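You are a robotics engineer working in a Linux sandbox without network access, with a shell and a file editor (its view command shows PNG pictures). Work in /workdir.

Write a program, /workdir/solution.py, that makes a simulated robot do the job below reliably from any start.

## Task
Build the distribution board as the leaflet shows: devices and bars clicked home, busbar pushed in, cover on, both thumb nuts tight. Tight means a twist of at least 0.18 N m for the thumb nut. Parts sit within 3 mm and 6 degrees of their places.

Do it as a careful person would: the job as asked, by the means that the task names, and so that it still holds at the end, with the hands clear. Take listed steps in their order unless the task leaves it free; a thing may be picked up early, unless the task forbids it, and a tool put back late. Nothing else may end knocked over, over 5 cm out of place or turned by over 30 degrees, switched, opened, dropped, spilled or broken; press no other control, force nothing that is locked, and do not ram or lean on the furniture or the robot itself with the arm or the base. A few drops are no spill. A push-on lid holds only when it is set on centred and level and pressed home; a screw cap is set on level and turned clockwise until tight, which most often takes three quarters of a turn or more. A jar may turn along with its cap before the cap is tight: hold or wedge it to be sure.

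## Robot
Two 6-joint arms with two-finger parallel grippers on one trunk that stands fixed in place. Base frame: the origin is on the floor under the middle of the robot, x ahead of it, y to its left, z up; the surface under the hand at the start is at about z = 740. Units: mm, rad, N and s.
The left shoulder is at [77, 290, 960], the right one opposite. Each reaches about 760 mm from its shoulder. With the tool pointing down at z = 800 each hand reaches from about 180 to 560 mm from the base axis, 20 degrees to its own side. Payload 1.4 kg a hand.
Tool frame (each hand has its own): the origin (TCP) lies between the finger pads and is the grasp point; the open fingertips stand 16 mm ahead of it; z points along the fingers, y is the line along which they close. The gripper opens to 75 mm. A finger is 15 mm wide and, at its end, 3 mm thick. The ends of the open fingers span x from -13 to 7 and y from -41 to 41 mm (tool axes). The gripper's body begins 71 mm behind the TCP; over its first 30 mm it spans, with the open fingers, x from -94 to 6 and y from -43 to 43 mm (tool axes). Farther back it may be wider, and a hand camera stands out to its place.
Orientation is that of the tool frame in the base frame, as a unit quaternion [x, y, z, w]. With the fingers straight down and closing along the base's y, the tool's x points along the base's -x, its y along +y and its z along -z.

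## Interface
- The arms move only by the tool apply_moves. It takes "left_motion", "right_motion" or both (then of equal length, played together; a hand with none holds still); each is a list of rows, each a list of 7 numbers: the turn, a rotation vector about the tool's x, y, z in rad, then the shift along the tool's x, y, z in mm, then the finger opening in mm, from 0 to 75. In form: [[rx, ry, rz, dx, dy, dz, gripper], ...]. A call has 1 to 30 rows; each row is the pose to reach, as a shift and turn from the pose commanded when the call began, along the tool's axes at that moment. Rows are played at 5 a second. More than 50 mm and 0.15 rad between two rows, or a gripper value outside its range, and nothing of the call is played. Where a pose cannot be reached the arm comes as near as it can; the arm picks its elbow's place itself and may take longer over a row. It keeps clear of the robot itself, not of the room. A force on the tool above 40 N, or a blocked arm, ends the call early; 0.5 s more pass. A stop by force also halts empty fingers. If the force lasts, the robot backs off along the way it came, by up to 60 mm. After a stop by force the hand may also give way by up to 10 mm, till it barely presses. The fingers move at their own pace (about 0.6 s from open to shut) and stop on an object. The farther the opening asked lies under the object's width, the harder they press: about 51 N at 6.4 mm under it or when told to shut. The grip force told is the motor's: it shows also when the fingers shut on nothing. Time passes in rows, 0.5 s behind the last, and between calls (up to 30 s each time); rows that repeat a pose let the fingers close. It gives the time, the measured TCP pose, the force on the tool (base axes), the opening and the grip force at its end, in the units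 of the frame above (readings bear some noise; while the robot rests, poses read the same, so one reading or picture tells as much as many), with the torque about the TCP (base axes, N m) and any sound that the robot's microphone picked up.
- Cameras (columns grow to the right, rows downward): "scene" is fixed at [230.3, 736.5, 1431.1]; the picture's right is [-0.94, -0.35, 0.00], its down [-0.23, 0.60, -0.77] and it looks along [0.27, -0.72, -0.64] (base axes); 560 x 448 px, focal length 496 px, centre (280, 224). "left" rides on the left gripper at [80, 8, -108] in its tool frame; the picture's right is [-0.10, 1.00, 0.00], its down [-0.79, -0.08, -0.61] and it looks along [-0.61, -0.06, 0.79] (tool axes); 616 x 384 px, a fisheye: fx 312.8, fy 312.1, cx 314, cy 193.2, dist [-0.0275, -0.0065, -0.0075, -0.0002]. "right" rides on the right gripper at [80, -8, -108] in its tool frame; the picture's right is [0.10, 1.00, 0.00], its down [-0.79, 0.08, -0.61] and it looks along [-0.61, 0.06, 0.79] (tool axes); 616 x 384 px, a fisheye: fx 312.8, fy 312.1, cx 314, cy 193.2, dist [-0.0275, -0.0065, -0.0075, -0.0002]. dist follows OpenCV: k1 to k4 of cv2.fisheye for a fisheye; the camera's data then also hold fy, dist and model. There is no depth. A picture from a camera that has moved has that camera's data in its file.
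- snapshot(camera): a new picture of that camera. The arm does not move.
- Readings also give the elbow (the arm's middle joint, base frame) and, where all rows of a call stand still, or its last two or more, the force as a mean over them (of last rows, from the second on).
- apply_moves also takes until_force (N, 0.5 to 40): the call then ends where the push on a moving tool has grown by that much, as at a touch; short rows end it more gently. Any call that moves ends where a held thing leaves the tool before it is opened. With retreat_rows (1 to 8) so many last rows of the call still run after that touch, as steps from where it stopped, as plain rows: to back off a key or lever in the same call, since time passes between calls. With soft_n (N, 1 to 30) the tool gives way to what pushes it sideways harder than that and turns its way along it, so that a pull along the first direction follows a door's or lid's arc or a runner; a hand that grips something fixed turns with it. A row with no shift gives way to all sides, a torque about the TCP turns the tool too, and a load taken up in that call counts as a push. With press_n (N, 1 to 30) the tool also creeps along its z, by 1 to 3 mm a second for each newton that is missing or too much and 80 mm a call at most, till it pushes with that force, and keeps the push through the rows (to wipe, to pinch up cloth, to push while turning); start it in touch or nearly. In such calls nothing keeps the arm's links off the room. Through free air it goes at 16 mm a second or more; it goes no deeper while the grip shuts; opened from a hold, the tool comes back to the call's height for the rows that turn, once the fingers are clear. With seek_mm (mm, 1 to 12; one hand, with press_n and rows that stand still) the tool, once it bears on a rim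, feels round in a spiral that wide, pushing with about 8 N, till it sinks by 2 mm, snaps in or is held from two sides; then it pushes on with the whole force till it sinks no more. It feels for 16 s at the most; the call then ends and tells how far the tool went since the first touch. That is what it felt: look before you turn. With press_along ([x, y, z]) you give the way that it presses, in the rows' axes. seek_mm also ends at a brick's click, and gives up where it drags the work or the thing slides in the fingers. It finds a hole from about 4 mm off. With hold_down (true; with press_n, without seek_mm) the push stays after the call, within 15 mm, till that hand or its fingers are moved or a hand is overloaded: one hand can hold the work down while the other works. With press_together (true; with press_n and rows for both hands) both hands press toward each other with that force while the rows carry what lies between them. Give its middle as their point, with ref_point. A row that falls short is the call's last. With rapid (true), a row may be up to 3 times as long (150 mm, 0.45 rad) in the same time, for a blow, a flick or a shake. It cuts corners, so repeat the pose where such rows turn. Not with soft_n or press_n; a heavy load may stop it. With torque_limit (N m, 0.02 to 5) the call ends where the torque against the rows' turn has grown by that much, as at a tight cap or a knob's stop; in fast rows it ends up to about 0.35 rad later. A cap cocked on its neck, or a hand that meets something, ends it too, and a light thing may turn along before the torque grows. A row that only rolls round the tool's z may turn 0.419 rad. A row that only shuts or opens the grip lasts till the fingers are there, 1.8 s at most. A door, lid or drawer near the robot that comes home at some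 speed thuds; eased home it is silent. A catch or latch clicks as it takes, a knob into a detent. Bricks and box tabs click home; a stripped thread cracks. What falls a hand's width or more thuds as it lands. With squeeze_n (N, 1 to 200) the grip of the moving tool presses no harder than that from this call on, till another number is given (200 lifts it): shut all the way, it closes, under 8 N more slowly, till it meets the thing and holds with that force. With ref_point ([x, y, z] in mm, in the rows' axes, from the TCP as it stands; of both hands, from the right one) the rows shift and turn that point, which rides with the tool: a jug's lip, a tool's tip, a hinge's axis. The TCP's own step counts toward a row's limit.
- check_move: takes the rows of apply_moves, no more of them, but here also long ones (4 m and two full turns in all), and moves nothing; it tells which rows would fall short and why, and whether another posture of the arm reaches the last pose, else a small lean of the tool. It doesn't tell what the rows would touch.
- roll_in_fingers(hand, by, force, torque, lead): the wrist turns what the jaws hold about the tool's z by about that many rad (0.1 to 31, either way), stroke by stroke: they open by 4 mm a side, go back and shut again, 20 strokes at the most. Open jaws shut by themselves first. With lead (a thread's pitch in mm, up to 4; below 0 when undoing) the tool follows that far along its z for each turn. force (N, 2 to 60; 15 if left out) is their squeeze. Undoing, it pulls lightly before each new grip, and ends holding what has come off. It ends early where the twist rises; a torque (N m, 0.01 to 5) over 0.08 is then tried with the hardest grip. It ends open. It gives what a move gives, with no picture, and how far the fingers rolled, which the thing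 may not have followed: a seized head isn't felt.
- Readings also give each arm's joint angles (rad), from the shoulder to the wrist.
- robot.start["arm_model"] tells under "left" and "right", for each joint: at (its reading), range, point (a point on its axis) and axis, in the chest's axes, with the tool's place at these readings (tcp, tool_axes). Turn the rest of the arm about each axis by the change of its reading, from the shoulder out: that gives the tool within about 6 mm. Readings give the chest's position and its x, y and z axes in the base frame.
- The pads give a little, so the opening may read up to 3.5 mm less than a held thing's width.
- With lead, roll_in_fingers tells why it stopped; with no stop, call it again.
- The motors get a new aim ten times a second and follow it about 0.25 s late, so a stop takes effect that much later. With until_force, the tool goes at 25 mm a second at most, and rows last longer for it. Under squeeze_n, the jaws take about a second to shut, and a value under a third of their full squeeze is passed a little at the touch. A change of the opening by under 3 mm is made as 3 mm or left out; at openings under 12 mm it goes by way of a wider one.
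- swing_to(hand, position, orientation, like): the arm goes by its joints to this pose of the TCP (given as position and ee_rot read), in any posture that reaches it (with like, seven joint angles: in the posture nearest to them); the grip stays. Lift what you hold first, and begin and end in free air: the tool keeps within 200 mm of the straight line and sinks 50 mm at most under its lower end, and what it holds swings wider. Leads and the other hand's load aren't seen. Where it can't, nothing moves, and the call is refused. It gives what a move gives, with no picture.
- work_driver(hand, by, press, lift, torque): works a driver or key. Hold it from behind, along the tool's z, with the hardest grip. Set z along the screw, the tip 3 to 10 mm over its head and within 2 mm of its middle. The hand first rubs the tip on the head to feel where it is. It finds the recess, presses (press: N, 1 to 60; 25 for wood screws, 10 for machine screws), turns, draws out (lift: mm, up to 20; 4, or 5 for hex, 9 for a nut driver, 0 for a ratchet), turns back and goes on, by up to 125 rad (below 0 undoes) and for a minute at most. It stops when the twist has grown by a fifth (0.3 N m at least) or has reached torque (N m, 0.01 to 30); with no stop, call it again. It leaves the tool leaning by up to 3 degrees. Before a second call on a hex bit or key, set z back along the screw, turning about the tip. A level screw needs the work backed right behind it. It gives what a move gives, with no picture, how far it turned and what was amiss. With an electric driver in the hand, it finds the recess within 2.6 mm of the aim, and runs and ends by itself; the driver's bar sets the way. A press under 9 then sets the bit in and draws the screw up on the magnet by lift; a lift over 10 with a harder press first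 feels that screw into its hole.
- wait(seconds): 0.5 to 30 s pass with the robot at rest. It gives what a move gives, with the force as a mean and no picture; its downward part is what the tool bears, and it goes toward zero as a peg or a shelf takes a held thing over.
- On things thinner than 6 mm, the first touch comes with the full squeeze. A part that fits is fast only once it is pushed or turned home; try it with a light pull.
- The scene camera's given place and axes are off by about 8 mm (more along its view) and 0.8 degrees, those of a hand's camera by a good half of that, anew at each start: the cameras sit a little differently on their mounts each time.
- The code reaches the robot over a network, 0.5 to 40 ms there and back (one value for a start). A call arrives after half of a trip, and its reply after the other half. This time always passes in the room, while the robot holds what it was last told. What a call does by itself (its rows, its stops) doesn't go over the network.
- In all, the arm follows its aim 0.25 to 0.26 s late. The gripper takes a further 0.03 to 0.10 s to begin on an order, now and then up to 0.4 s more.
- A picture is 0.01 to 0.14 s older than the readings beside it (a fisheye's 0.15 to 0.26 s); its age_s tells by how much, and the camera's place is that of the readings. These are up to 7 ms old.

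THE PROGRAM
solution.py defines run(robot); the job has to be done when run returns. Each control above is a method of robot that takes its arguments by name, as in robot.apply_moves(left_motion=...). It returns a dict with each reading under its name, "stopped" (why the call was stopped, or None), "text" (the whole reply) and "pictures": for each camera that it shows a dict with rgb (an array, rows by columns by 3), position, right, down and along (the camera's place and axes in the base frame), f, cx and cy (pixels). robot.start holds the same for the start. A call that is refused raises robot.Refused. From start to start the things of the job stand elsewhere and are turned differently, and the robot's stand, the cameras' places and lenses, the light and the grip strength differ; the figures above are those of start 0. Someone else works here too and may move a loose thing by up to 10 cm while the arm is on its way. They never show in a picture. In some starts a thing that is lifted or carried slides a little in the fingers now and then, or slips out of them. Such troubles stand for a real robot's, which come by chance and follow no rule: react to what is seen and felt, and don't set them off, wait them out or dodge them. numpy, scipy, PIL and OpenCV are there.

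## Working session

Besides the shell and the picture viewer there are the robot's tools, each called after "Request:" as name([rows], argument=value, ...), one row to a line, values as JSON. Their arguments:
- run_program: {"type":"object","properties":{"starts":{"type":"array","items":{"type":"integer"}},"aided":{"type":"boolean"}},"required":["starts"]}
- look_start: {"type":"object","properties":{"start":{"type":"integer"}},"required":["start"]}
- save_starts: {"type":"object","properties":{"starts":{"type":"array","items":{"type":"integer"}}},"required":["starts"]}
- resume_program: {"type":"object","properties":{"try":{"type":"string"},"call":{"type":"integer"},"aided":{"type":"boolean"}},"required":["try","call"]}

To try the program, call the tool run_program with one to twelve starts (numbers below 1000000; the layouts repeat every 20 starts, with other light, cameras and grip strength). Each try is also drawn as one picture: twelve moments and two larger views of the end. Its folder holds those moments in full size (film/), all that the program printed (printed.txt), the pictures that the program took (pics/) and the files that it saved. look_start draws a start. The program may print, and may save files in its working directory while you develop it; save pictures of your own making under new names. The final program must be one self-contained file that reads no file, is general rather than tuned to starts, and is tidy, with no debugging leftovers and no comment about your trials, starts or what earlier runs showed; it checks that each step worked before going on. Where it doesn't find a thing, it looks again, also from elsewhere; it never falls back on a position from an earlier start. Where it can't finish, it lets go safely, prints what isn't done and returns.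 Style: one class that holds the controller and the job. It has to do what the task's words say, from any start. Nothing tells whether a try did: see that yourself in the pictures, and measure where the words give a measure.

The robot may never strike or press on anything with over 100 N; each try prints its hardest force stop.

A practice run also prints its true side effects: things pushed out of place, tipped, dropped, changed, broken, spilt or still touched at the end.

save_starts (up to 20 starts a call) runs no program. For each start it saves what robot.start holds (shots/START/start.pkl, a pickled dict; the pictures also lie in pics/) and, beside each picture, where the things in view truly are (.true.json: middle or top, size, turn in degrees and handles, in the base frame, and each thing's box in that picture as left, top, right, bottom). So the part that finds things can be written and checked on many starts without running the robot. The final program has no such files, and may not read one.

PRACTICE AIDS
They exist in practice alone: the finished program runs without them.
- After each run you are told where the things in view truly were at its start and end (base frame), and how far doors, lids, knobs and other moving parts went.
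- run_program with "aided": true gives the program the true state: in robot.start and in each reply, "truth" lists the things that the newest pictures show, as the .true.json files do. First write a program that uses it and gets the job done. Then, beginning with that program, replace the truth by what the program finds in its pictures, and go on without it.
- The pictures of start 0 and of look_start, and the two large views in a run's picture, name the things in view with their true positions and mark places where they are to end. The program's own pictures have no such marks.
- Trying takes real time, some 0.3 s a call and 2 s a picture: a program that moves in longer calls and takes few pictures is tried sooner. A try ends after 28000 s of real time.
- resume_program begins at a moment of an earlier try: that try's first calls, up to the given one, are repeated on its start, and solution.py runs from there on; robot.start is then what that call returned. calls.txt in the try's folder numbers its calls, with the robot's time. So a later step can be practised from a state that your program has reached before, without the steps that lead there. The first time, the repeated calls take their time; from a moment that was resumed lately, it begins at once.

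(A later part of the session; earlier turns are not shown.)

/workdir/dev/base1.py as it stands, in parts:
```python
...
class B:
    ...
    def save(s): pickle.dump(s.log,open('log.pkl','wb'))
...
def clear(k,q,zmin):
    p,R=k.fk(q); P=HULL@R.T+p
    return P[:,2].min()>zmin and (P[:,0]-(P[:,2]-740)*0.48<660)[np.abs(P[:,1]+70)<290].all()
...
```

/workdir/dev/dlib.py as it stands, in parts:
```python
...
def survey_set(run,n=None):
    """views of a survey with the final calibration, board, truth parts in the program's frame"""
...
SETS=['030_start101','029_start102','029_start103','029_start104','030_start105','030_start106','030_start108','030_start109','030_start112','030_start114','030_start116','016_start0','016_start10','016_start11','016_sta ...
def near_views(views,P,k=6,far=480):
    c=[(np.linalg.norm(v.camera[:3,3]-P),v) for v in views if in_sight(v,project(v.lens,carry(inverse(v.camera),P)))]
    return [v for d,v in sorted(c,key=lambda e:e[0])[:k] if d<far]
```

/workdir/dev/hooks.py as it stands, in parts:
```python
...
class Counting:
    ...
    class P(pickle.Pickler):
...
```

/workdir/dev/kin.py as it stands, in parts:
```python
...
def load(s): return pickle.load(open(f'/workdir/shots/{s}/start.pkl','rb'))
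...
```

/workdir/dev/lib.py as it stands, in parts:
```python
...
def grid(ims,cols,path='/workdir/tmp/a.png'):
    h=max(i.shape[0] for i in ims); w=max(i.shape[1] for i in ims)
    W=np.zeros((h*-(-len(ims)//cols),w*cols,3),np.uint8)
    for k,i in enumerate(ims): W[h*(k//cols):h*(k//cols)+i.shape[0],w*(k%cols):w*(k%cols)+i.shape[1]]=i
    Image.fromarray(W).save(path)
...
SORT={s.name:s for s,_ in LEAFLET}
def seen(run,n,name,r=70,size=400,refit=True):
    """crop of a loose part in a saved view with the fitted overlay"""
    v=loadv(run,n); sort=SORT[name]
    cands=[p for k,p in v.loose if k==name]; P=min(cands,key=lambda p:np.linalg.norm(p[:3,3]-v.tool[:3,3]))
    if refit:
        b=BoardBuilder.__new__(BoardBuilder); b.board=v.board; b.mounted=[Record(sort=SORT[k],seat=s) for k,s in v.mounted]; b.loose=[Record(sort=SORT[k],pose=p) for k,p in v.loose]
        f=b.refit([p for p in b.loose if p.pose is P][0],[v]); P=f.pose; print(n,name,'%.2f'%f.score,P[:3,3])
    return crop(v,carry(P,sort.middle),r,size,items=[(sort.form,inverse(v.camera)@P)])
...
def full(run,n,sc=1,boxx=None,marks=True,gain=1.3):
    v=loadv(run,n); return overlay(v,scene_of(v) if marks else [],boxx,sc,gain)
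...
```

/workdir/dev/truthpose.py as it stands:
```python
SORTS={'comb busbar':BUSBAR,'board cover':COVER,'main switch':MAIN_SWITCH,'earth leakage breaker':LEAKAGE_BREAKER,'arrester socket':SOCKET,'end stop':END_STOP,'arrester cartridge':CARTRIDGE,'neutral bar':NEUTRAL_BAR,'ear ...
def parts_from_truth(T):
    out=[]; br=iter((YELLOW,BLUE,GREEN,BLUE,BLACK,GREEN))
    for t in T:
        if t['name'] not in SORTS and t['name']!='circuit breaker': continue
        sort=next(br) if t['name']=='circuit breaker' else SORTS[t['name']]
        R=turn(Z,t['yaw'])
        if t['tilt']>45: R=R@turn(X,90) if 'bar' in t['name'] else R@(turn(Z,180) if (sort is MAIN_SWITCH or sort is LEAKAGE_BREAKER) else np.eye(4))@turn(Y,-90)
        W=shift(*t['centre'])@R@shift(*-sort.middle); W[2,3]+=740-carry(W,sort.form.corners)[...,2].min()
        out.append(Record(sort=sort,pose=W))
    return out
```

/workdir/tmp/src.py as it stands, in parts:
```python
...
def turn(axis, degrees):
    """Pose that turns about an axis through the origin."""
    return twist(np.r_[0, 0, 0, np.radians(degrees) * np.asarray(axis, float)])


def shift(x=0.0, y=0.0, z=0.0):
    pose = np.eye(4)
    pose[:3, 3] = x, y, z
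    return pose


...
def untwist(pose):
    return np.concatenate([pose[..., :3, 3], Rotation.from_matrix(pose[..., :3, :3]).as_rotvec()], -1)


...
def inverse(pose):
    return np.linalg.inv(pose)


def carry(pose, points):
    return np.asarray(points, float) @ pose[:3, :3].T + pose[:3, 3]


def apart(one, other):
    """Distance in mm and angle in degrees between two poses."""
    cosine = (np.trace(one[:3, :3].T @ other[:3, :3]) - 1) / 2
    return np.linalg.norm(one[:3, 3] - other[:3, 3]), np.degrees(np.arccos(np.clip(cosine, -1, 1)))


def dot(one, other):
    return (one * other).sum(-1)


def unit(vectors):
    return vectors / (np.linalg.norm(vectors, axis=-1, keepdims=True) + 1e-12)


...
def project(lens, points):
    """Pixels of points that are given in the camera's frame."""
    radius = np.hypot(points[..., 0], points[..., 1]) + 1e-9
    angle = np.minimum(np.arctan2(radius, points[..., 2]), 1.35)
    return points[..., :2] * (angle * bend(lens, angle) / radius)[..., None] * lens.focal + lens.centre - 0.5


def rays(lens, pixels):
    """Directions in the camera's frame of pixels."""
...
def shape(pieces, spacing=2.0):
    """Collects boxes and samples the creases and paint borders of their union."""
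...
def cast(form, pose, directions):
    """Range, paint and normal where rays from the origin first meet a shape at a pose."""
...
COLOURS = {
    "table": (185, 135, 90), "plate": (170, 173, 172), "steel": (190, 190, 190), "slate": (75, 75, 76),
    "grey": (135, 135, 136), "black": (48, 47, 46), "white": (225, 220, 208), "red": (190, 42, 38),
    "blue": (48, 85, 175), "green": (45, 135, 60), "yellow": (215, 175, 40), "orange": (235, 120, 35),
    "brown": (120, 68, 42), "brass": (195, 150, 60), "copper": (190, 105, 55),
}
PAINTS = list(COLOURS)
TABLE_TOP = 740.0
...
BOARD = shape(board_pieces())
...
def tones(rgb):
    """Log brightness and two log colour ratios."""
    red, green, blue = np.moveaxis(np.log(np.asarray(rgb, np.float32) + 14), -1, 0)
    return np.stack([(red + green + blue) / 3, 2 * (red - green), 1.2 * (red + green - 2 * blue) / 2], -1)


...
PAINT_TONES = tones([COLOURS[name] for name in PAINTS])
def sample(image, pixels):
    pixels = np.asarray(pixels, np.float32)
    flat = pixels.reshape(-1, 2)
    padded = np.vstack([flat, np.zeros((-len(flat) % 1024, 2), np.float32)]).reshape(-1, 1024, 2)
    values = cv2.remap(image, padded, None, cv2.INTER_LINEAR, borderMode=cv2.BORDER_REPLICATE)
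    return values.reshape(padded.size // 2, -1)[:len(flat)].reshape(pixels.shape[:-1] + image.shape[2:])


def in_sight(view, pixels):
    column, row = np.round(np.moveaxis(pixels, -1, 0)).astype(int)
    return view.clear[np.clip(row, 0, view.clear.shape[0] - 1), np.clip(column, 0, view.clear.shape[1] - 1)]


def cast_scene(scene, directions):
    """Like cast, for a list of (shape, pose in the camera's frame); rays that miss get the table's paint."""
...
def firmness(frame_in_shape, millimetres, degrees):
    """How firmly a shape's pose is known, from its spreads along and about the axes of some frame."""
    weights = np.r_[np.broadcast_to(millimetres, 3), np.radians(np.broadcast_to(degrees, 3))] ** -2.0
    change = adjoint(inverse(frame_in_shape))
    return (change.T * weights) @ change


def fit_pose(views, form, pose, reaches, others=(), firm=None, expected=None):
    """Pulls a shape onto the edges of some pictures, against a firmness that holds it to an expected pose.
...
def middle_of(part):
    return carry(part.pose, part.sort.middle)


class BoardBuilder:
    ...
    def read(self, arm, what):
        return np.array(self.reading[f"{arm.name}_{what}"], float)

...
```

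```bash
cd /workdir && cat >> dev/dlib.py <<'E'
def true_parts(run):
    return [Record(sort=SORT[k],pose=P) for k,P in pickle.load(open('/workdir/tmp/refined.pkl','rb'))[run]]
E
cat > /tmp/m.py <<'E'
exec(open('/workdir/dev/dlib.py').read())
rows=[]
def norm(v):
    t=tones(v.smooth); G=np.stack(np.meshgrid(np.arange(616),np.arange(384)),-1)
    D=rays(v.lens,G[::4,::4])@v.camera[:3,:3].T; P=v.camera[:3,3]+D*((740-v.camera[2,3])/np.minimum(D[...,2],-1e-3))[...,None]
    ok=v.clear[::4,::4]&(P[...,0]>200)&(P[...,0]<700)&(np.abs(P[...,1])<600)&((t[::4,::4,1]+t[::4,::4,2])>0.45)
    med=np.median(v.smooth[::4,::4][ok],0); v.med=med
    return tones(v.smooth*np.array(COLOURS['table'])/med),ok
for si,run in enumerate(SETS):
    views,board,_=survey_set(run); parts=true_parts(run)
    for v in views:
        v.tone,ok=norm(v); T=v.tone[::4,::4][ok][::20]
    print(run,np.median([v.med for v in views if v.hand=='left'],0),np.median([v.med for v in views if v.hand=='right'],0),np.percentile([v.med[0] for v in views],[0,100]),flush=True)
    for pi,p in enumerate(parts):
        for v in near_views(views,middle_of(p),4):
            others=[(BOARD,board)]+[(q.sort.form,q.pose) for q in parts if q is not p]
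            f=fit_pose([v],p.sort.form,p.pose,(7,4,2),others,firmness(np.eye(4),4,1),p.pose)
            if f.score<0.45: continue
            into=inverse(v.camera); c=project(v.lens,carry(into@f.pose,p.sort.form.corners.reshape(-1,3))); lo=np.maximum(c.min(0).astype(int)-14,0); hi=np.minimum(c.max(0).astype(int)+14,(616,384))
            G=np.stack(np.meshgrid(np.arange(lo[0],hi[0]),np.arange(lo[1],hi[1])),-1)
            reach,paint,normal,owner=cast_scene([(p.sort.form,into@f.pose)]+[(a,into@b) for a,b in others],rays(v.lens,G.reshape(-1,2)))
            up=(normal@v.camera[2,:3]); lab=(paint*2+(up>0.7)+100*(owner+1)).reshape(G.shape[:2])
            flat=(ndimage.maximum_filter(lab,3)==ndimage.minimum_filter(lab,3))&v.clear[G[...,1],G[...,0]]&(owner.reshape(lab.shape)<=0)
            far=ndimage.distance_transform_edt(owner.reshape(lab.shape)<0); flat&=(far==0)|(far>3)
            t=v.tone[G[...,1],G[...,0]][flat]; rows.append(np.c_[t,paint.reshape(lab.shape)[flat],(up>0.7).reshape(lab.shape)[flat],np.full(len(t),si),np.full(len(t),pi)][::2].astype(np.float32))
np.save('/workdir/tmp/tones.npy',np.vstack(rows))
E
time python /tmp/m.py; python - <<'E'
exec(open('/workdir/dev/dlib.py').read())
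R=np.load('/workdir/tmp/tones.npy')
for k,n in enumerate(PAINTS):
    for up in (0,1):
        r=R[(R[:,3]==k)&(R[:,4]==up)]
        if len(r)>50: print('%-7s'%n,'top ' if up else 'side',len(r),'nom',PAINT_TONES[k],*[np.percentile(r[:,j],[5,50,95]) for j in range(3)])
E
```

```text
030_start101 [113.71  83.22  53.53] [124.16  98.21  66.76] [ 79.57 166.79]
029_start102 [84.88 62.48 37.91] [136.43 102.11  65.51] [ 72.52 172.95]
029_start103 [118.35  90.67  62.96] [122.61 101.58  72.69] [ 96.77 158.64]
029_start104 [87.43 68.99 46.47] [131.21 101.88  73.52] [ 73.89 190.61]
030_start105 [120.    90.92  57.06] [168.24 129.53  84.49] [ 95.79 225.07]
030_start106 [155.09 113.42  72.66] [163.69 126.57  80.59] [112.83 191.89]
030_start108 [136.07 102.37  72.85] [183.88 149.56 108.04] [120.24 224.59]
030_start109 [115.74  84.61  56.08] [124.83  93.69  63.7 ] [ 93.86 163.95]
030_start112 [126.76 102.    72.83] [172.87 136.88  95.31] [106.46 219.51]
030_start114 [104.15  78.93  53.67] [164.08 131.98  90.44] [ 81.47 207.14]
030_start116 [117.26  83.22  50.53] [159.94 117.35  73.76] [ 94.2  211.86]
016_start0 [119.    92.02  61.84] [166.02 126.99  84.49] [101.97 194.71]
016_start10 [109.42  85.02  58.97] [117.51  88.66  60.12] [ 85.92 148.77]
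016_start11 [139.57 109.58  78.14] [148.57 118.26  81.97] [106.03 174.57]
016_start13 [132.62 104.91  74.1 ] [140.15 111.97  80.11] [ 98.61 178.15]
table   side 2472110 nom [4.98 0.58 0.61] [4.53 4.95 5.21] [0.49 0.57 0.62] [0.47 0.59 0.66]
slate   side 5097 nom [ 4.49  0.   -0.01] [4.11 4.46 4.89] [0.07 0.16 0.28] [0.04 0.13 0.25]
slate   top  12523 nom [ 4.49  0.   -0.01] [4.73 4.91 5.12] [0.02 0.08 0.15] [-0.03  0.02  0.09]
grey    side 13440 nom [ 5.01  0.   -0.01] [4.09 4.47 5.03] [0.1  0.22 0.39] [0.06 0.16 0.31]
grey    top  30121 nom [ 5.01  0.   -0.01] [5.07 5.38 5.57] [0.04 0.09 0.15] [-0.    0.05  0.1 ]
black   side 10771 nom [4.11 0.03 0.03] [3.4  3.92 4.43] [-0.23  0.29  0.58] [-0.3   0.24  0.61]
black   top  28416 nom [4.11 0.03 0.03] [3.99 4.44 4.86] [-0.08  0.1   0.25] [-0.06  0.06  0.21]
white   side 162679 nom [5.44 0.04 0.08] [4.39 4.9  5.34] [0.17 0.28 0.48] [0.15 0.26 0.48]
white   top  509783 nom [5.44 0.04 0.08] [5.22 5.51 5.74] [0.09 0.15 0.21] [0.04 0.13 0.19]
red     side 4666 nom [4.43 2.59 0.86] [3.56 4.13 4.49] [1.32 2.21 2.88] [0.65 1.01 1.22]
red     top  15907 nom [4.43 2.59 0.86] [4.46 4.77 5.16] [1.59 2.11 2.76] [0.54 0.73 0.97]
blue    side 19187 nom [ 4.65 -0.94 -1.06] [4.07 4.41 4.85] [-0.88 -0.47  0.05] [-0.99 -0.73 -0.3 ]
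blue    top  26521 nom [ 4.65 -0.94 -1.06] [4.6  4.94 5.23] [-0.99 -0.57 -0.27] [-1.06 -0.78 -0.53]
green   side 20613 nom [ 4.46 -1.85  0.28] [3.96 4.26 4.68] [-1.82 -1.17 -0.34] [0.3  0.46 0.75]
green   top  24723 nom [ 4.46 -1.85  0.28] [4.42 4.75 5.09] [-1.96 -1.32 -0.75] [0.21 0.27 0.36]
yellow  side 5070 nom [4.89 0.38 1.62] [4.15 4.55 5.  ] [0.46 0.56 0.79] [1.04 1.81 2.55]
yellow  top  27472 nom [4.89 0.38 1.62] [4.86 5.17 5.42] [0.15 0.4  0.49] [0.46 1.23 1.97]
orange  side 2852 nom [4.77 1.24 1.58] [3.82 4.14 4.75] [1.23 1.45 1.61] [1.3  1.74 2.16]
orange  top  21657 nom [4.77 1.24 1.58] [4.74 4.99 5.29] [0.99 1.2  1.33] [0.93 1.36 1.92]
brown   side 1443 nom [4.44 0.98 0.75] [3.61 3.99 4.49] [0.83 1.02 1.19] [0.72 0.98 1.19]
brown   top  16311 nom [4.44 0.98 0.75] [4.42 4.72 5.14] [0.56 0.81 0.99] [0.38 0.63 0.92]
brass   side 396 nom [4.92 0.48 1.1 ] [3.92 4.28 4.86] [0.43 0.79 1.02] [0.45 1.18 1.82]
brass   top  5093 nom [4.92 0.48 1.1 ] [4.23 4.91 5.49] [0.2  0.5  0.59] [0.53 0.95 1.17]
copper  top  2662 nom [4.78 1.08 0.98] [4.12 4.8  5.32] [0.86 1.06 1.15] [0.8  1.02 1.16]
real	0m23.848s
user	0m31.935s
sys	0m0.388s
```

```bash
cd /workdir && cat > /tmp/m.py <<'E'
exec(open('/workdir/dev/dlib.py').read())
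from scipy.optimize import least_squares
R=np.load('/workdir/tmp/tones.npy'); C=np.array([COLOURS[n] for n in PAINTS],float)
def t64(rgb):
    r,g,b=np.moveaxis(np.log(rgb+14),-1,0); return np.stack([(r+g+b)/3,2*(r-g),0.6*(r+g-2*b)],-1)
for up in (1,0):
    ks=[k for k in range(1,len(PAINTS)) if ((R[:,3]==k)&(R[:,4]==up)).sum()>1000]
    M=np.array([np.median(R[(R[:,3]==k)&(R[:,4]==up),:3],0) for k in ks])
    f=lambda x:(t64(C[ks]*x[:3]+x[3])-M)*[1,2,2]
    x=least_squares(lambda x:f(x).ravel(),[1,1,1,10.],loss='soft_l1',f_scale=0.1).x; print(up,x)
    for k,e in zip(ks,f(x)/[1,2,2]):
        r=R[(R[:,3]==k)&(R[:,4]==up),:3]; m=np.median(r,0); u=unit(m[1:]-0.05); d=r-m
        mad=lambda a:np.percentile(np.abs(a),68)
        # inverse: the colour that gives the median
        lr=m[0]+m[1]/4+m[2]/3.6; lg=lr-m[1]/2; lb=3*m[0]-lr-lg
        print('  %-7s'%PAINTS[k],e,'chroma %.2f sd L %.2f along %.2f across %.2f'%(np.linalg.norm(m[1:]),mad(d[:,0]),mad(d[:,1:]@u),mad(d[:,1:]@[u[1],-u[0]])),(np.exp([lr,lg,lb])-14).round())
r=R[R[:,3]==0,:3]; print(np.percentile(r,[0.2,1,5,50,95,99,99.8],axis=0)); print(np.corrcoef(r.T))
E
python /tmp/m.py
```

```text
1 [ 1.04  0.98  0.93 28.22]
  slate   [-0.16 -0.    0.03] chroma 0.09 sd L 0.12 along 0.02 across 0.05 [125. 120. 120.]
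  grey    [-0.22  0.01  0.02] chroma 0.10 sd L 0.14 along 0.03 across 0.03 [211. 202. 198.]
  black   [ 0.04 -0.01  0.  ] chroma 0.12 sd L 0.26 along 0.07 across 0.04 [75. 70. 68.]
  white   [ 0.03 -0.    0.01] chroma 0.20 sd L 0.15 along 0.05 across 0.02 [253. 234. 216.]
  red     [-0.01  0.01 -0.01] chroma 2.23 sd L 0.22 along 0.43 across 0.03 [229.  71.  64.]
  blue    [-0.05 -0.04  0.  ] chroma 0.97 sd L 0.18 along 0.24 across 0.08 [ 84. 116. 202.]
  green   [-0.   -0.02  0.02] chroma 1.35 sd L 0.20 along 0.40 across 0.07 [ 75. 159.  85.]
  yellow  [-0.06  0.04  0.09] chroma 1.29 sd L 0.15 along 0.45 across 0.08 [258. 209.  75.]
  orange  [ 0.03 -0.02 -0.1 ] chroma 1.81 sd L 0.12 along 0.27 across 0.13 [274. 144.  55.]
  brown   [ 0.02  0.05 -0.02] chroma 1.02 sd L 0.24 along 0.24 across 0.05 [149.  95.  65.]
  brass   [ 0.2   0.02 -0.01] chroma 1.07 sd L 0.41 along 0.17 across 0.08 [186. 142.  66.]
  copper  [ 0.2  -0.04 -0.19] chroma 1.46 sd L 0.38 along 0.12 across 0.04 [195. 110.  55.]
0 [0.71 0.62 0.51 3.7 ]
  slate   [-0.31  0.04  0.07] chroma 0.21 sd L 0.26 along 0.08 across 0.02 [79. 72. 66.]
  grey    [0.13 0.01 0.08] chroma 0.27 sd L 0.22 along 0.10 across 0.03 [83. 73. 66.]
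  black   [-0.09 -0.08 -0.04] chroma 0.38 sd L 0.31 along 0.27 across 0.06 [44. 36. 30.]
  white   [0.11 0.01 0.08] chroma 0.38 sd L 0.30 along 0.13 across 0.02 [140. 120. 102.]
  red     [ 0.    0.29 -0.07] chroma 2.43 sd L 0.29 along 0.51 across 0.13 [130.  34.  22.]
  blue    [-0.12 -0.14  0.03] chroma 0.87 sd L 0.22 along 0.34 across 0.14 [ 46.  62. 110.]
  green   [-0.12 -0.26 -0.01] chroma 1.25 sd L 0.20 along 0.46 across 0.25 [46. 93. 40.]
  yellow  [-0.02  0.04 -0.2 ] chroma 1.89 sd L 0.31 along 0.49 across 0.14 [167. 122.  21.]
  orange  [ 0.29 -0.06 -0.19] chroma 2.27 sd L 0.27 along 0.24 across 0.13 [133.  57.  10.]
  brown   [ 0.14  0.06 -0.15] chroma 1.42 sd L 0.27 along 0.17 across 0.05 [78. 41. 17.]
[[3.85 0.13 0.12]
 [4.18 0.17 0.16]
 [4.53 0.49 0.47]
 [4.95 0.57 0.59]
 [5.21 0.62 0.66]
 [5.32 0.64 0.7 ]
 [5.5  0.67 0.75]]
[[ 1.   -0.02 -0.08]
 [-0.02  1.    0.91]
 [-0.08  0.91  1.  ]]/tmp/m.py:5: RuntimeWarning: invalid value encountered in log
  r,g,b=np.moveaxis(np.log(rgb+14),-1,0); return np.stack([(r+g+b)/3,2*(r-g),0.6*(r+g-2*b)],-1)
```

```bash
cd /workdir && cat > src/e_detect.py <<'E'
# ---------------------------------------------------------------- telling paints apart


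def balanced(rgb, clear):
    """A smoothed picture whose exposure and colour cast give the table its usual colour."""
    smooth = cv2.GaussianBlur(rgb.astype(np.float32), (0, 0), 0.6)
    warmth = tones(smooth[clear])[:, 1:].sum(1)
    table = np.median(smooth[clear][warmth >= min(0.45, np.percentile(warmth, 98))], 0)
    return smooth * np.float32(COLOURS["table"] / (table + 1))


def paint_looks():
    """The tones of each paint on a side and on a top, and matrices that scale a miss by their spread."""
    colours = np.array(list(COLOURS.values()))
    expected = tones([colours * (0.71, 0.62, 0.51) + 4, colours * (1.04, 0.98, 0.93) + 28])
    expected[:, 0] = PAINT_TONES[0]
    hue, along = np.linalg.norm(expected[..., 1:], axis=-1), unit(expected * (0, 1, 1))
    spreads = (0.28, 0.07, 0.04) + hue[..., None] * (0, 0.2, 0.05)
    spreads[:, 0] = 0.3, 0.06, 0.025
    return expected, np.float32(np.stack([X + 0 * along, along, np.cross(X, along)], -2) / spreads[..., None])


LIT_TONES, TONE_SCALES = paint_looks()
TONE_PEAKS = np.abs(np.linalg.det(TONE_SCALES))


def likelihood(tone, paint, top):
    miss = np.einsum("...ij,...j->...i", TONE_SCALES[top, paint], tone - LIT_TONES[top, paint])
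    return TONE_PEAKS[top, paint] / (1 + dot(miss, miss) / 6) ** 4.5


def preference(one, other):
    """From 1, where only one of two likelihoods is high, to -1, where only the other is."""
    return (one - other) / (one + other + 2)
E
cat >> dev/dlib.py <<'E'
def bset(run):
    views,board,_=survey_set(run)
    for v in views: v.smooth=balanced(v.rgb,v.clear)
    return views,board
E
cat > /tmp/m.py <<'E'
exec(open('/workdir/dev/dlib.py').read())
import time
ims=[]
for run in ('030_start106','030_start112'):
    views,board=bset(run); t=time.time()
    G=np.stack(np.meshgrid(np.arange(900,100,-4.),np.arange(760,-760,-4.),indexing='ij'),-1)
    for z in (0,64):
        P=np.concatenate([G,0*G[...,:1]+740+z],-1); n=np.zeros(G.shape[:2]); S=np.zeros(G.shape[:2]); C=np.zeros(G.shape[:2]+(3,))
        for v in views:
            c=carry(inverse(v.camera),P); px=project(v.lens,c); ok=in_sight(v,px)&(np.linalg.norm(c,axis=-1)<500)
            rgb=sample(v.smooth,px[ok]); L=likelihood(tones(rgb),0,1); S[ok]+=preference(L,2); n[ok]+=1; C[ok]+=rgb
        ims.append(cv2.resize(np.clip(C/(n[...,None]+1e-6),0,255).astype(np.uint8),None,fx=2,fy=2))
        if z==0: ims.append(cv2.resize(np.repeat(np.clip(127+127*S/(n+0.5),0,255).astype(np.uint8)[...,None],3,-1),None,fx=2,fy=2))
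    print(time.time()-t)
grid([ims[k] for k in (0,3,1,4,2,5)],2)
E
python /tmp/m.py
```

```text
0.4140152931213379
0.4469943046569824
```

View /workdir/tmp/a.png

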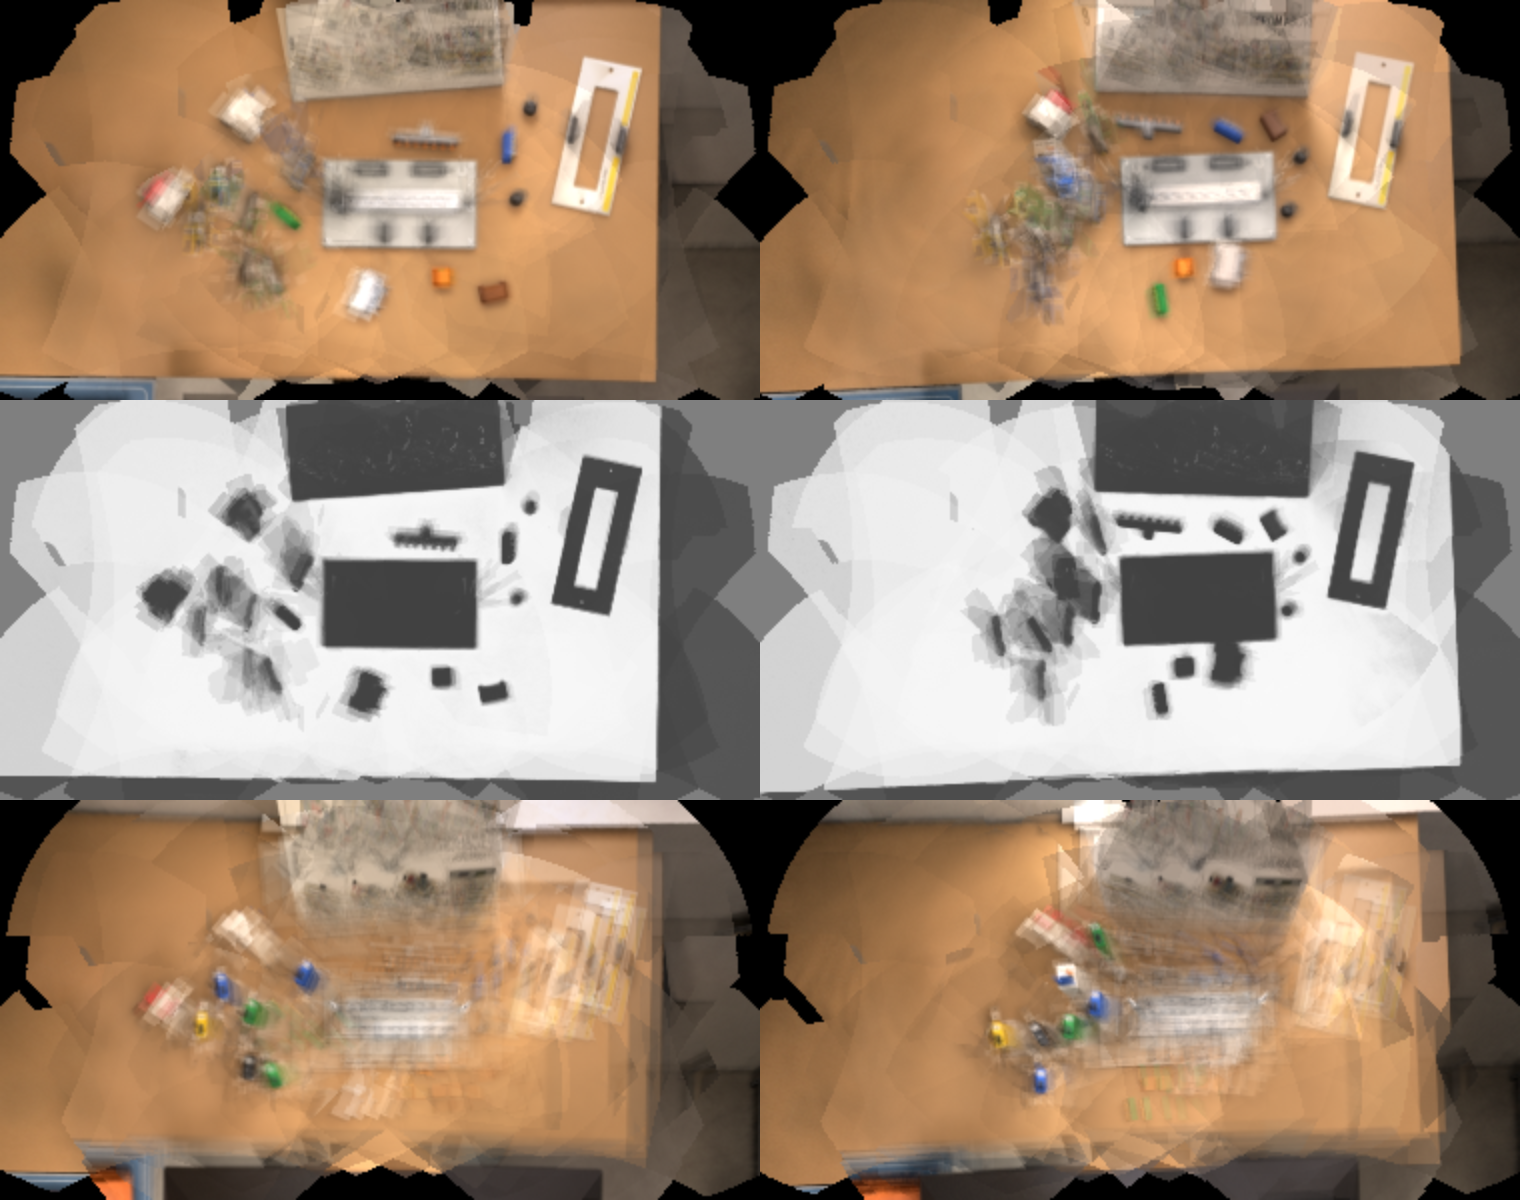

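```bash
cd /workdir && cat >> src/e_detect.py <<'E'


# ---------------------------------------------------------------- searching the table
# All views are laid over each other on a grid; a top face shows in the same place only on the layer at its height.

CELL, LAYER, FAR = 4.0, 7, 500.0
GRID = np.stack(np.meshgrid(np.arange(100, 900, CELL), np.arange(-760, 760, CELL), [TABLE_TOP], indexing="ij"), -1)[:, :, 0]


def covers(view, points):
    """Pixels of points in the base frame, and which of them the view shows near enough."""
    points = carry(inverse(view.camera), points)
    pixels = project(view.lens, points)
    return pixels, in_sight(view, pixels) & (np.linalg.norm(points, axis=-1) < FAR)


def paint_maps(views, layer):
    """For each paint, how clearly it shows at one height above each cell of the grid."""
    maps, count = np.zeros((len(PAINTS), *GRID.shape[:2]), np.float32), np.full(GRID.shape[:2], 0.5)
    for view in views:
        pixels, shown = covers(view, GRID + layer * LAYER * Z)
        if shown.any():
            tone = tones(sample(view.smooth, pixels[shown]))
            table = likelihood(tone, 0, 1)
            maps[:, shown] += [preference(table, 2)] + [preference(likelihood(tone, paint, 1), table) for paint in range(1, len(PAINTS))]
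            count += shown
    return maps / np.float32(count)


def pattern(form, stance):
    """A shape from above: places, layers, paints and weights of spots on it and on the table around it."""
    corners = carry(stance, form.corners).reshape(-1, 3)
    spots = np.stack(np.meshgrid(*(np.arange(low - 10, high + 10, 2.0) for low, high in zip(corners.min(0), corners.max(0)))), -1)
    spots = spots[:, :, 0] * (1, 1, 0)
    directions = unit(spots.reshape(-1, 3) - 9000 * Z)
    reach, paint, _ = cast(form, shift(z=-9000) @ stance, directions)
    away = ndimage.distance_transform_edt(np.isinf(reach).reshape(spots.shape[:2])).ravel()
    on, around = (rows[(np.arange(60) * 0.618 % 1 * len(rows)).astype(int)]
                  for rows in (np.flatnonzero(away == 0), np.flatnonzero((away > 2) & (away < 4.5))))
    layers = np.round((9000 + reach[on] * directions[on, 2]) / LAYER).astype(int)
    return Record(spots=spots.reshape(-1, 3)[np.r_[on, around[:30]]], layers=np.r_[layers, [0] * 30],
                  paints=np.r_[paint[on], [0] * 30], weights=np.r_[[1 / 60] * 60, [1 / 60] * 30])


def scan(maps, wanted, cells, yaws):
    """How well a pattern fits with its first spot on each of some cells, and the pose that fits best there."""
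    turns = np.array([turn(Z, yaw) @ shift(*-wanted.spots[0]) for yaw in yaws])
    scores = []
    for pose in turns:
        steps = np.round(carry(pose, wanted.spots) / CELL).astype(int)
        offsets = np.c_[wanted.layers, wanted.paints, steps[:, :2]] @ maps.strides // maps.itemsize
        scores.append(maps.take(cells[:, None] + offsets, mode="wrap") @ wanted.weights)
    poses = turns[np.argmax(scores, 0)]
    poses[:, :3, 3] += GRID.reshape(-1, 3)[cells]
    return np.max(scores, 0), poses


def likely_poses(maps, sort, cells, count):
    """The best separate places for a sort of part, with their scores."""
    found = []
    for stance in sort.stances:
        scores, poses = scan(maps, pattern(sort.form, stance), cells, range(0, 360, 10))
        poses = poses @ stance
        middles = poses @ np.r_[sort.middle, 1]
        for _ in range(count):
            best = scores.argmax()
            found.append(Record(sort=sort, pose=poses[best], score=scores[best]))
            scores[np.linalg.norm(middles - middles[best], axis=1) < 22] = -1
    return sorted(found, key=lambda part: -part.score)[:count]
E
cat > /tmp/m.py <<'E'
exec(open('/workdir/dev/dlib.py').read())
import time
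for run in SETS[:11]:
    views,board=bset(run); t=time.time(); T=true_parts(run)
    maps=np.array([paint_maps(views,l) for l in range(12)]); t1=time.time()
    G=GRID.reshape(-1,3); ok=(maps[0,0].ravel()<0.1)&(G[:,0]>180)&(G[:,0]<800)&(np.abs(G[:,1])<580)
    L=carry(inverse(board),G); ok&=~((np.abs(L[:,0])<150)&(np.abs(L[:,1])<85)); ok&=~((np.abs(L[:,0])<200)&(L[:,1]>230))
    cells=np.flatnonzero(ok); txt=[]
    for sort in SORT.values():
        C=likely_poses(maps,sort,cells,10)
        for p in T:
            if p.sort is sort:
                r=[k for k,c in enumerate(C) if np.linalg.norm(middle_of(c)-middle_of(p))<12 and abs(c.pose[2,:3]@p.pose[2,:3])>.9]
                txt.append('%s:%s'%(sort.name[:3]+sort.name[-3:],'%d(%.2f %.0f %.0f)'%(r[0],C[r[0]].score,np.linalg.norm(middle_of(C[r[0]])-middle_of(p)),apart(C[r[0]].pose,p.pose)[1]) if r else 'MISS'))
    print(run,len(cells),'%.1f %.1f'%(t1-t,time.time()-t1),' '.join(txt),flush=True)
E
python /tmp/m.py
```

```text
030_start101 5562 5.8 1.7 neubar:0(0.84 4 8) earbar:0(0.77 2 175) maitch:0(0.93 3 5) earker:0(0.88 6 1) yelker:MISS bluker:MISS bluker:MISS greker:MISS greker:MISS blaker:MISS arrket:0(1.11 3 4) endtop:0(1.13 6 174) arrdge:0(0.65 2 172) busbar:0(0.86 3 4) covver:0(1.08 5 2) thunut:MISS
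029_start102 6611 5.7 2.3 neubar:0(0.66 3 14) earbar:0(0.73 2 1) maitch:2(0.89 6 180) earker:1(0.92 10 180) yelker:MISS bluker:MISS bluker:MISS greker:MISS greker:MISS blaker:MISS arrket:3(0.97 2 3) endtop:0(1.04 2 1) arrdge:0(0.96 3 1) busbar:MISS covver:0(0.97 6 4) thunut:3(0.93 6 13)
029_start103 5437 5.9 1.5 neubar:0(0.78 3 5) earbar:0(0.69 5 1) maitch:0(1.00 4 180) earker:0(0.91 10 180) yelker:MISS bluker:MISS bluker:MISS greker:MISS greker:MISS blaker:MISS arrket:0(1.03 3 180) endtop:0(1.12 5 3) arrdge:0(1.02 4 177) busbar:MISS covver:0(0.98 5 4) thunut:MISS
029_start104 6141 5.7 1.2 neubar:0(0.70 1 4) earbar:0(0.70 4 2) maitch:1(0.95 5 180) earker:0(0.98 4 0) yelker:MISS bluker:MISS bluker:MISS greker:MISS greker:MISS blaker:MISS arrket:0(1.04 2 3) endtop:0(1.10 2 179) arrdge:0(0.86 2 90) busbar:0(0.92 1 1) covver:0(1.05 5 2) thunut:MISS
030_start105 5728 5.3 1.4 neubar:0(0.82 4 2) earbar:0(0.87 1 5) maitch:MISS earker:0(0.99 1 2) yelker:MISS bluker:MISS bluker:MISS greker:MISS greker:MISS blaker:MISS arrket:MISS endtop:0(1.12 3 4) arrdge:0(0.83 1 178) busbar:MISS covver:0(1.18 5 0) thunut:0(0.95 4 95)
030_start106 5471 5.8 1.4 neubar:0(0.87 3 3) earbar:0(0.78 5 7) maitch:0(1.02 1 180) earker:1(0.98 7 101) yelker:MISS bluker:MISS bluker:MISS greker:MISS greker:MISS blaker:MISS arrket:0(1.08 4 3) endtop:0(1.09 4 178) arrdge:0(0.90 2 89) busbar:0(0.88 1 4) covver:MISS thunut:0(0.85 4 160)
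030_start108 6792 5.7 2.2 neubar:0(0.71 6 8) earbar:0(0.77 2 179) maitch:0(1.02 2 180) earker:0(0.99 6 180) yelker:MISS bluker:MISS bluker:MISS greker:MISS greker:MISS blaker:MISS arrket:MISS endtop:0(1.13 4 8) arrdge:0(1.05 1 176) busbar:MISS covver:0(0.82 2 173) thunut:MISS
030_start109 6578 5.3 1.7 neubar:0(0.83 2 9) earbar:0(0.76 3 4) maitch:MISS earker:MISS yelker:MISS bluker:MISS bluker:MISS greker:MISS greker:MISS blaker:MISS arrket:MISS endtop:0(1.12 0 3) arrdge:0(0.80 5 6) busbar:0(0.91 2 4) covver:0(0.97 3 179) thunut:MISS
030_start112 5480 5.8 1.2 neubar:0(0.82 2 1) earbar:0(0.79 2 1) maitch:1(0.86 4 180) earker:MISS yelker:MISS bluker:MISS bluker:MISS greker:MISS greker:MISS blaker:MISS arrket:MISS endtop:0(1.20 4 1) arrdge:0(0.96 0 175) busbar:8(0.71 5 3) covver:0(1.07 4 1) thunut:MISS
030_start114 8332 5.8 2.2 neubar:0(0.65 1 1) earbar:0(0.77 3 176) maitch:3(0.90 6 180) earker:0(0.98 5 180) yelker:MISS bluker:MISS bluker:MISS greker:MISS greker:MISS blaker:MISS arrket:4(0.98 3 3) endtop:0(1.07 3 3) arrdge:0(0.75 4 1) busbar:0(0.89 2 3) covver:0(0.87 4 6) thunut:MISS
030_start116 6154 5.6 2.0 neubar:0(0.82 3 0) earbar:0(0.77 3 9) maitch:0(0.95 4 180) earker:MISS yelker:MISS bluker:MISS bluker:MISS greker:MISS greker:MISS blaker:MISS arrket:0(0.97 5 14) endtop:0(0.97 2 1) arrdge:0(0.90 1 176) busbar:1(0.70 1 5) covver:0(0.85 5 179) thunut:6(0.79 2 59)
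```

```bash
cd /workdir && python - <<'E'
p='/workdir/src/e_detect.py'; s=open(p).read()
s=s.replace("""            table = likelihood(tone, 0, 1)
            maps[:, shown] += [preference(table, 2)] + [preference(likelihood(tone, paint, 1), table) for paint in range(1, len(PAINTS))]
            count += shown
    return maps / np.float32(count)
""","""            chances = np.array([likelihood(tone, paint, 1) for paint in range(len(PAINTS))])
            maps[:, shown] += chances / (chances.max(0) + 2)
            count += shown
    maps /= count
    maps[1:] = np.sqrt(maps[1:]) - maps[0]
    maps[0] = np.minimum(2 * maps[0], 1)
    return maps
""")
s=s.replace("""    return sorted(found, key=lambda part: -part.score)[:count]""","""    return sorted(found, key=lambda part: -part.score)""")
s+='''

def table_outline(maps):
    """The corners of the table top, as far as it was seen."""
    patches = ndimage.label(maps[0, 0] > 0.9)[0]
    largest = patches == np.bincount(patches[patches > 0]).argmax()
    return cv2.convexHull(np.float32(GRID[largest][:, :2]))


def within(outline, points):
    """How far inside an outline some points lie."""
    return np.array([cv2.pointPolygonTest(outline, (float(x), float(y)), True) for x, y, _ in points])


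def find_leaflet(maps):
    """The pose of the leaflet, from the straight edge along which it stands on the table."""
    spots = np.array([(x, y, 0) for x in (0, -8) for y in np.arange(-200, 201, 10)]
                     + [(x, y * side, 0) for y in (202, 220) for x in range(4, 44, 4) for side in (-1, 1)])
    inside = (spots[:, 0] >= 0) & (np.abs(spots[:, 1]) < 210)
    wanted = Record(spots=np.vstack([(-4, 0, 0), spots]), layers=[0] * (len(spots) + 1), paints=[0] * (len(spots) + 1),
                    weights=np.r_[0, np.where(inside, -1, 1)] / inside.sum())
    scores, poses = scan(maps, wanted, np.flatnonzero((GRID[..., 0] > 620) & (np.abs(GRID[..., 1]) < 350)), range(-25, 26))
    return poses[scores.argmax()], scores.max()
'''
open(p,'w').write(s)
E
cat >> dev/dlib.py <<'E'
def cached_maps(run,views,fresh=False):
    f='/workdir/tmp/maps_%s.npy'%run
    if fresh or not os.path.exists(f): np.save(f,np.array([paint_maps(views,l) for l in range(12)]).astype(np.float16))
    return np.load(f).astype(np.float32)
E
cat > /tmp/m.py <<'E'
exec(open('/workdir/dev/dlib.py').read())
import time
for run in SETS[:11]:
    views,board=bset(run); t=time.time(); T=true_parts(run)
    maps=cached_maps(run,views,True); t1=time.time()
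    out=table_outline(maps); leaf,ls=find_leaflet(maps)
    G=GRID.reshape(-1,3); ok=(maps[0,0].ravel()<0.8)&(G[:,0]<800)&(np.abs(G[:,1])<620)
    L=carry(inverse(board),G); ok&=~((np.abs(L[:,0])<150)&(np.abs(L[:,1])<85)); L=carry(inverse(leaf),G); ok&=~((np.abs(L[:,1])<210)&(L[:,0]>0))
    cells=np.flatnonzero(ok); cells=cells[within(out,G[cells])>8]; txt=[]
    for sort in SORT.values():
        C=likely_poses(maps,sort,cells,6)
        for p in T:
            if p.sort is sort:
                r=[k for k,c in enumerate(C) if np.linalg.norm(middle_of(c)-middle_of(p))<12 and abs(c.pose[2,:3]@p.pose[2,:3])>.9]
                if not r or r[0]>2 or np.linalg.norm(middle_of(C[r[0]])-middle_of(p))>7: txt.append('%s:%s'%(sort.name[:3]+sort.name[-3:],'%d(%.2f %.0f %.0f)'%(r[0],C[r[0]].score,np.linalg.norm(middle_of(C[r[0]])-middle_of(p)),apart(C[r[0]].pose,p.pose)[1]) if r else 'MISS'))
    print(run,len(cells),'%.1f %.1f'%(t1-t,time.time()-t1),out.min(0),leaf[:2,3],'%.0f %.2f'%(np.degrees(untwist(leaf)[5]),ls),' '.join(txt),flush=True)
E
python /tmp/m.py
```

```text
030_start101 4810 7.0 1.6 [[ 132. -564.]] [719.98 -44.42] -6 0.94 yelker:6(1.00 2 8) bluker:MISS bluker:7(0.98 1 8) greker:6(0.99 4 3) greker:11(0.86 3 2) blaker:12(1.00 5 0)
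029_start102 5486 7.1 2.4 [[ 140. -544.]] [728.     8.14] 2 0.94 yelker:7(0.91 0 4) bluker:MISS bluker:11(0.79 3 1) greker:10(0.82 2 1) greker:11(0.79 1 1) blaker:MISS busbar:3(0.85 5 4) thunut:5(0.89 4 3)
029_start103 4999 6.5 1.5 [[ 136. -592.]] [712.   -71.93] 1 0.97 yelker:9(0.90 2 1) bluker:MISS bluker:9(0.92 4 3) greker:MISS greker:12(0.83 5 3) blaker:MISS
029_start104 5329 6.6 1.8 [[ 148. -588.]] [707.98  15.58] -6 0.91 yelker:14(0.83 6 2) bluker:13(0.84 3 0) bluker:12(0.86 3 11) greker:15(0.81 4 1) greker:11(0.87 4 6) blaker:MISS thunut:MISS
030_start105 5045 6.5 1.4 [[ 128. -620.]] [691.99 -36.28] -4 0.97 yelker:7(0.99 3 2) bluker:11(0.87 5 4) bluker:MISS greker:9(0.94 0 0) greker:13(0.85 8 1) blaker:MISS arrket:MISS busbar:MISS
030_start106 4681 6.5 1.2 [[ 140. -556.]] [719.99 -35.72] 4 0.98 yelker:8(0.94 3 3) bluker:12(0.89 5 5) bluker:MISS greker:9(0.93 2 9) greker:6(1.03 1 3) blaker:MISS
030_start108 5080 6.2 1.3 [[ 132. -544.]] [695.98 -63.65] 5 0.91 yelker:8(0.99 3 6) bluker:13(0.84 1 7) bluker:10(0.91 3 0) greker:12(0.89 4 2) greker:14(0.84 2 9) blaker:MISS
030_start109 4656 6.9 1.1 [[ 148. -544.]] [695.99 -12.21] -3 0.98 earker:MISS yelker:8(0.89 3 1) bluker:10(0.86 1 3) bluker:6(0.98 0 3) greker:14(0.82 1 4) greker:8(0.87 4 4) blaker:MISS
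030_start112 5221 6.8 2.3 [[ 116. -636.]] [ 716.   -120.07] -1 0.94 earker:MISS yelker:6(0.94 6 0) bluker:17(0.80 5 6) bluker:9(0.84 3 10) greker:14(0.81 1 5) greker:MISS blaker:MISS
030_start114 5138 6.6 1.5 [[ 148. -496.]] [724.   -12.14] -2 0.86 yelker:15(0.80 3 9) bluker:11(0.91 2 1) bluker:13(0.84 5 4) greker:12(0.86 5 6) greker:13(0.83 4 1) blaker:13(0.97 1 5)
030_start116 4302 6.0 1.2 [[ 140. -544.]] [696.   -60.07] -1 0.92 earker:4(1.13 4 180) yelker:9(0.94 4 0) bluker:13(0.87 8 12) bluker:8(0.96 4 3) greker:14(0.81 6 7) greker:11(0.88 4 10) blaker:MISS
```

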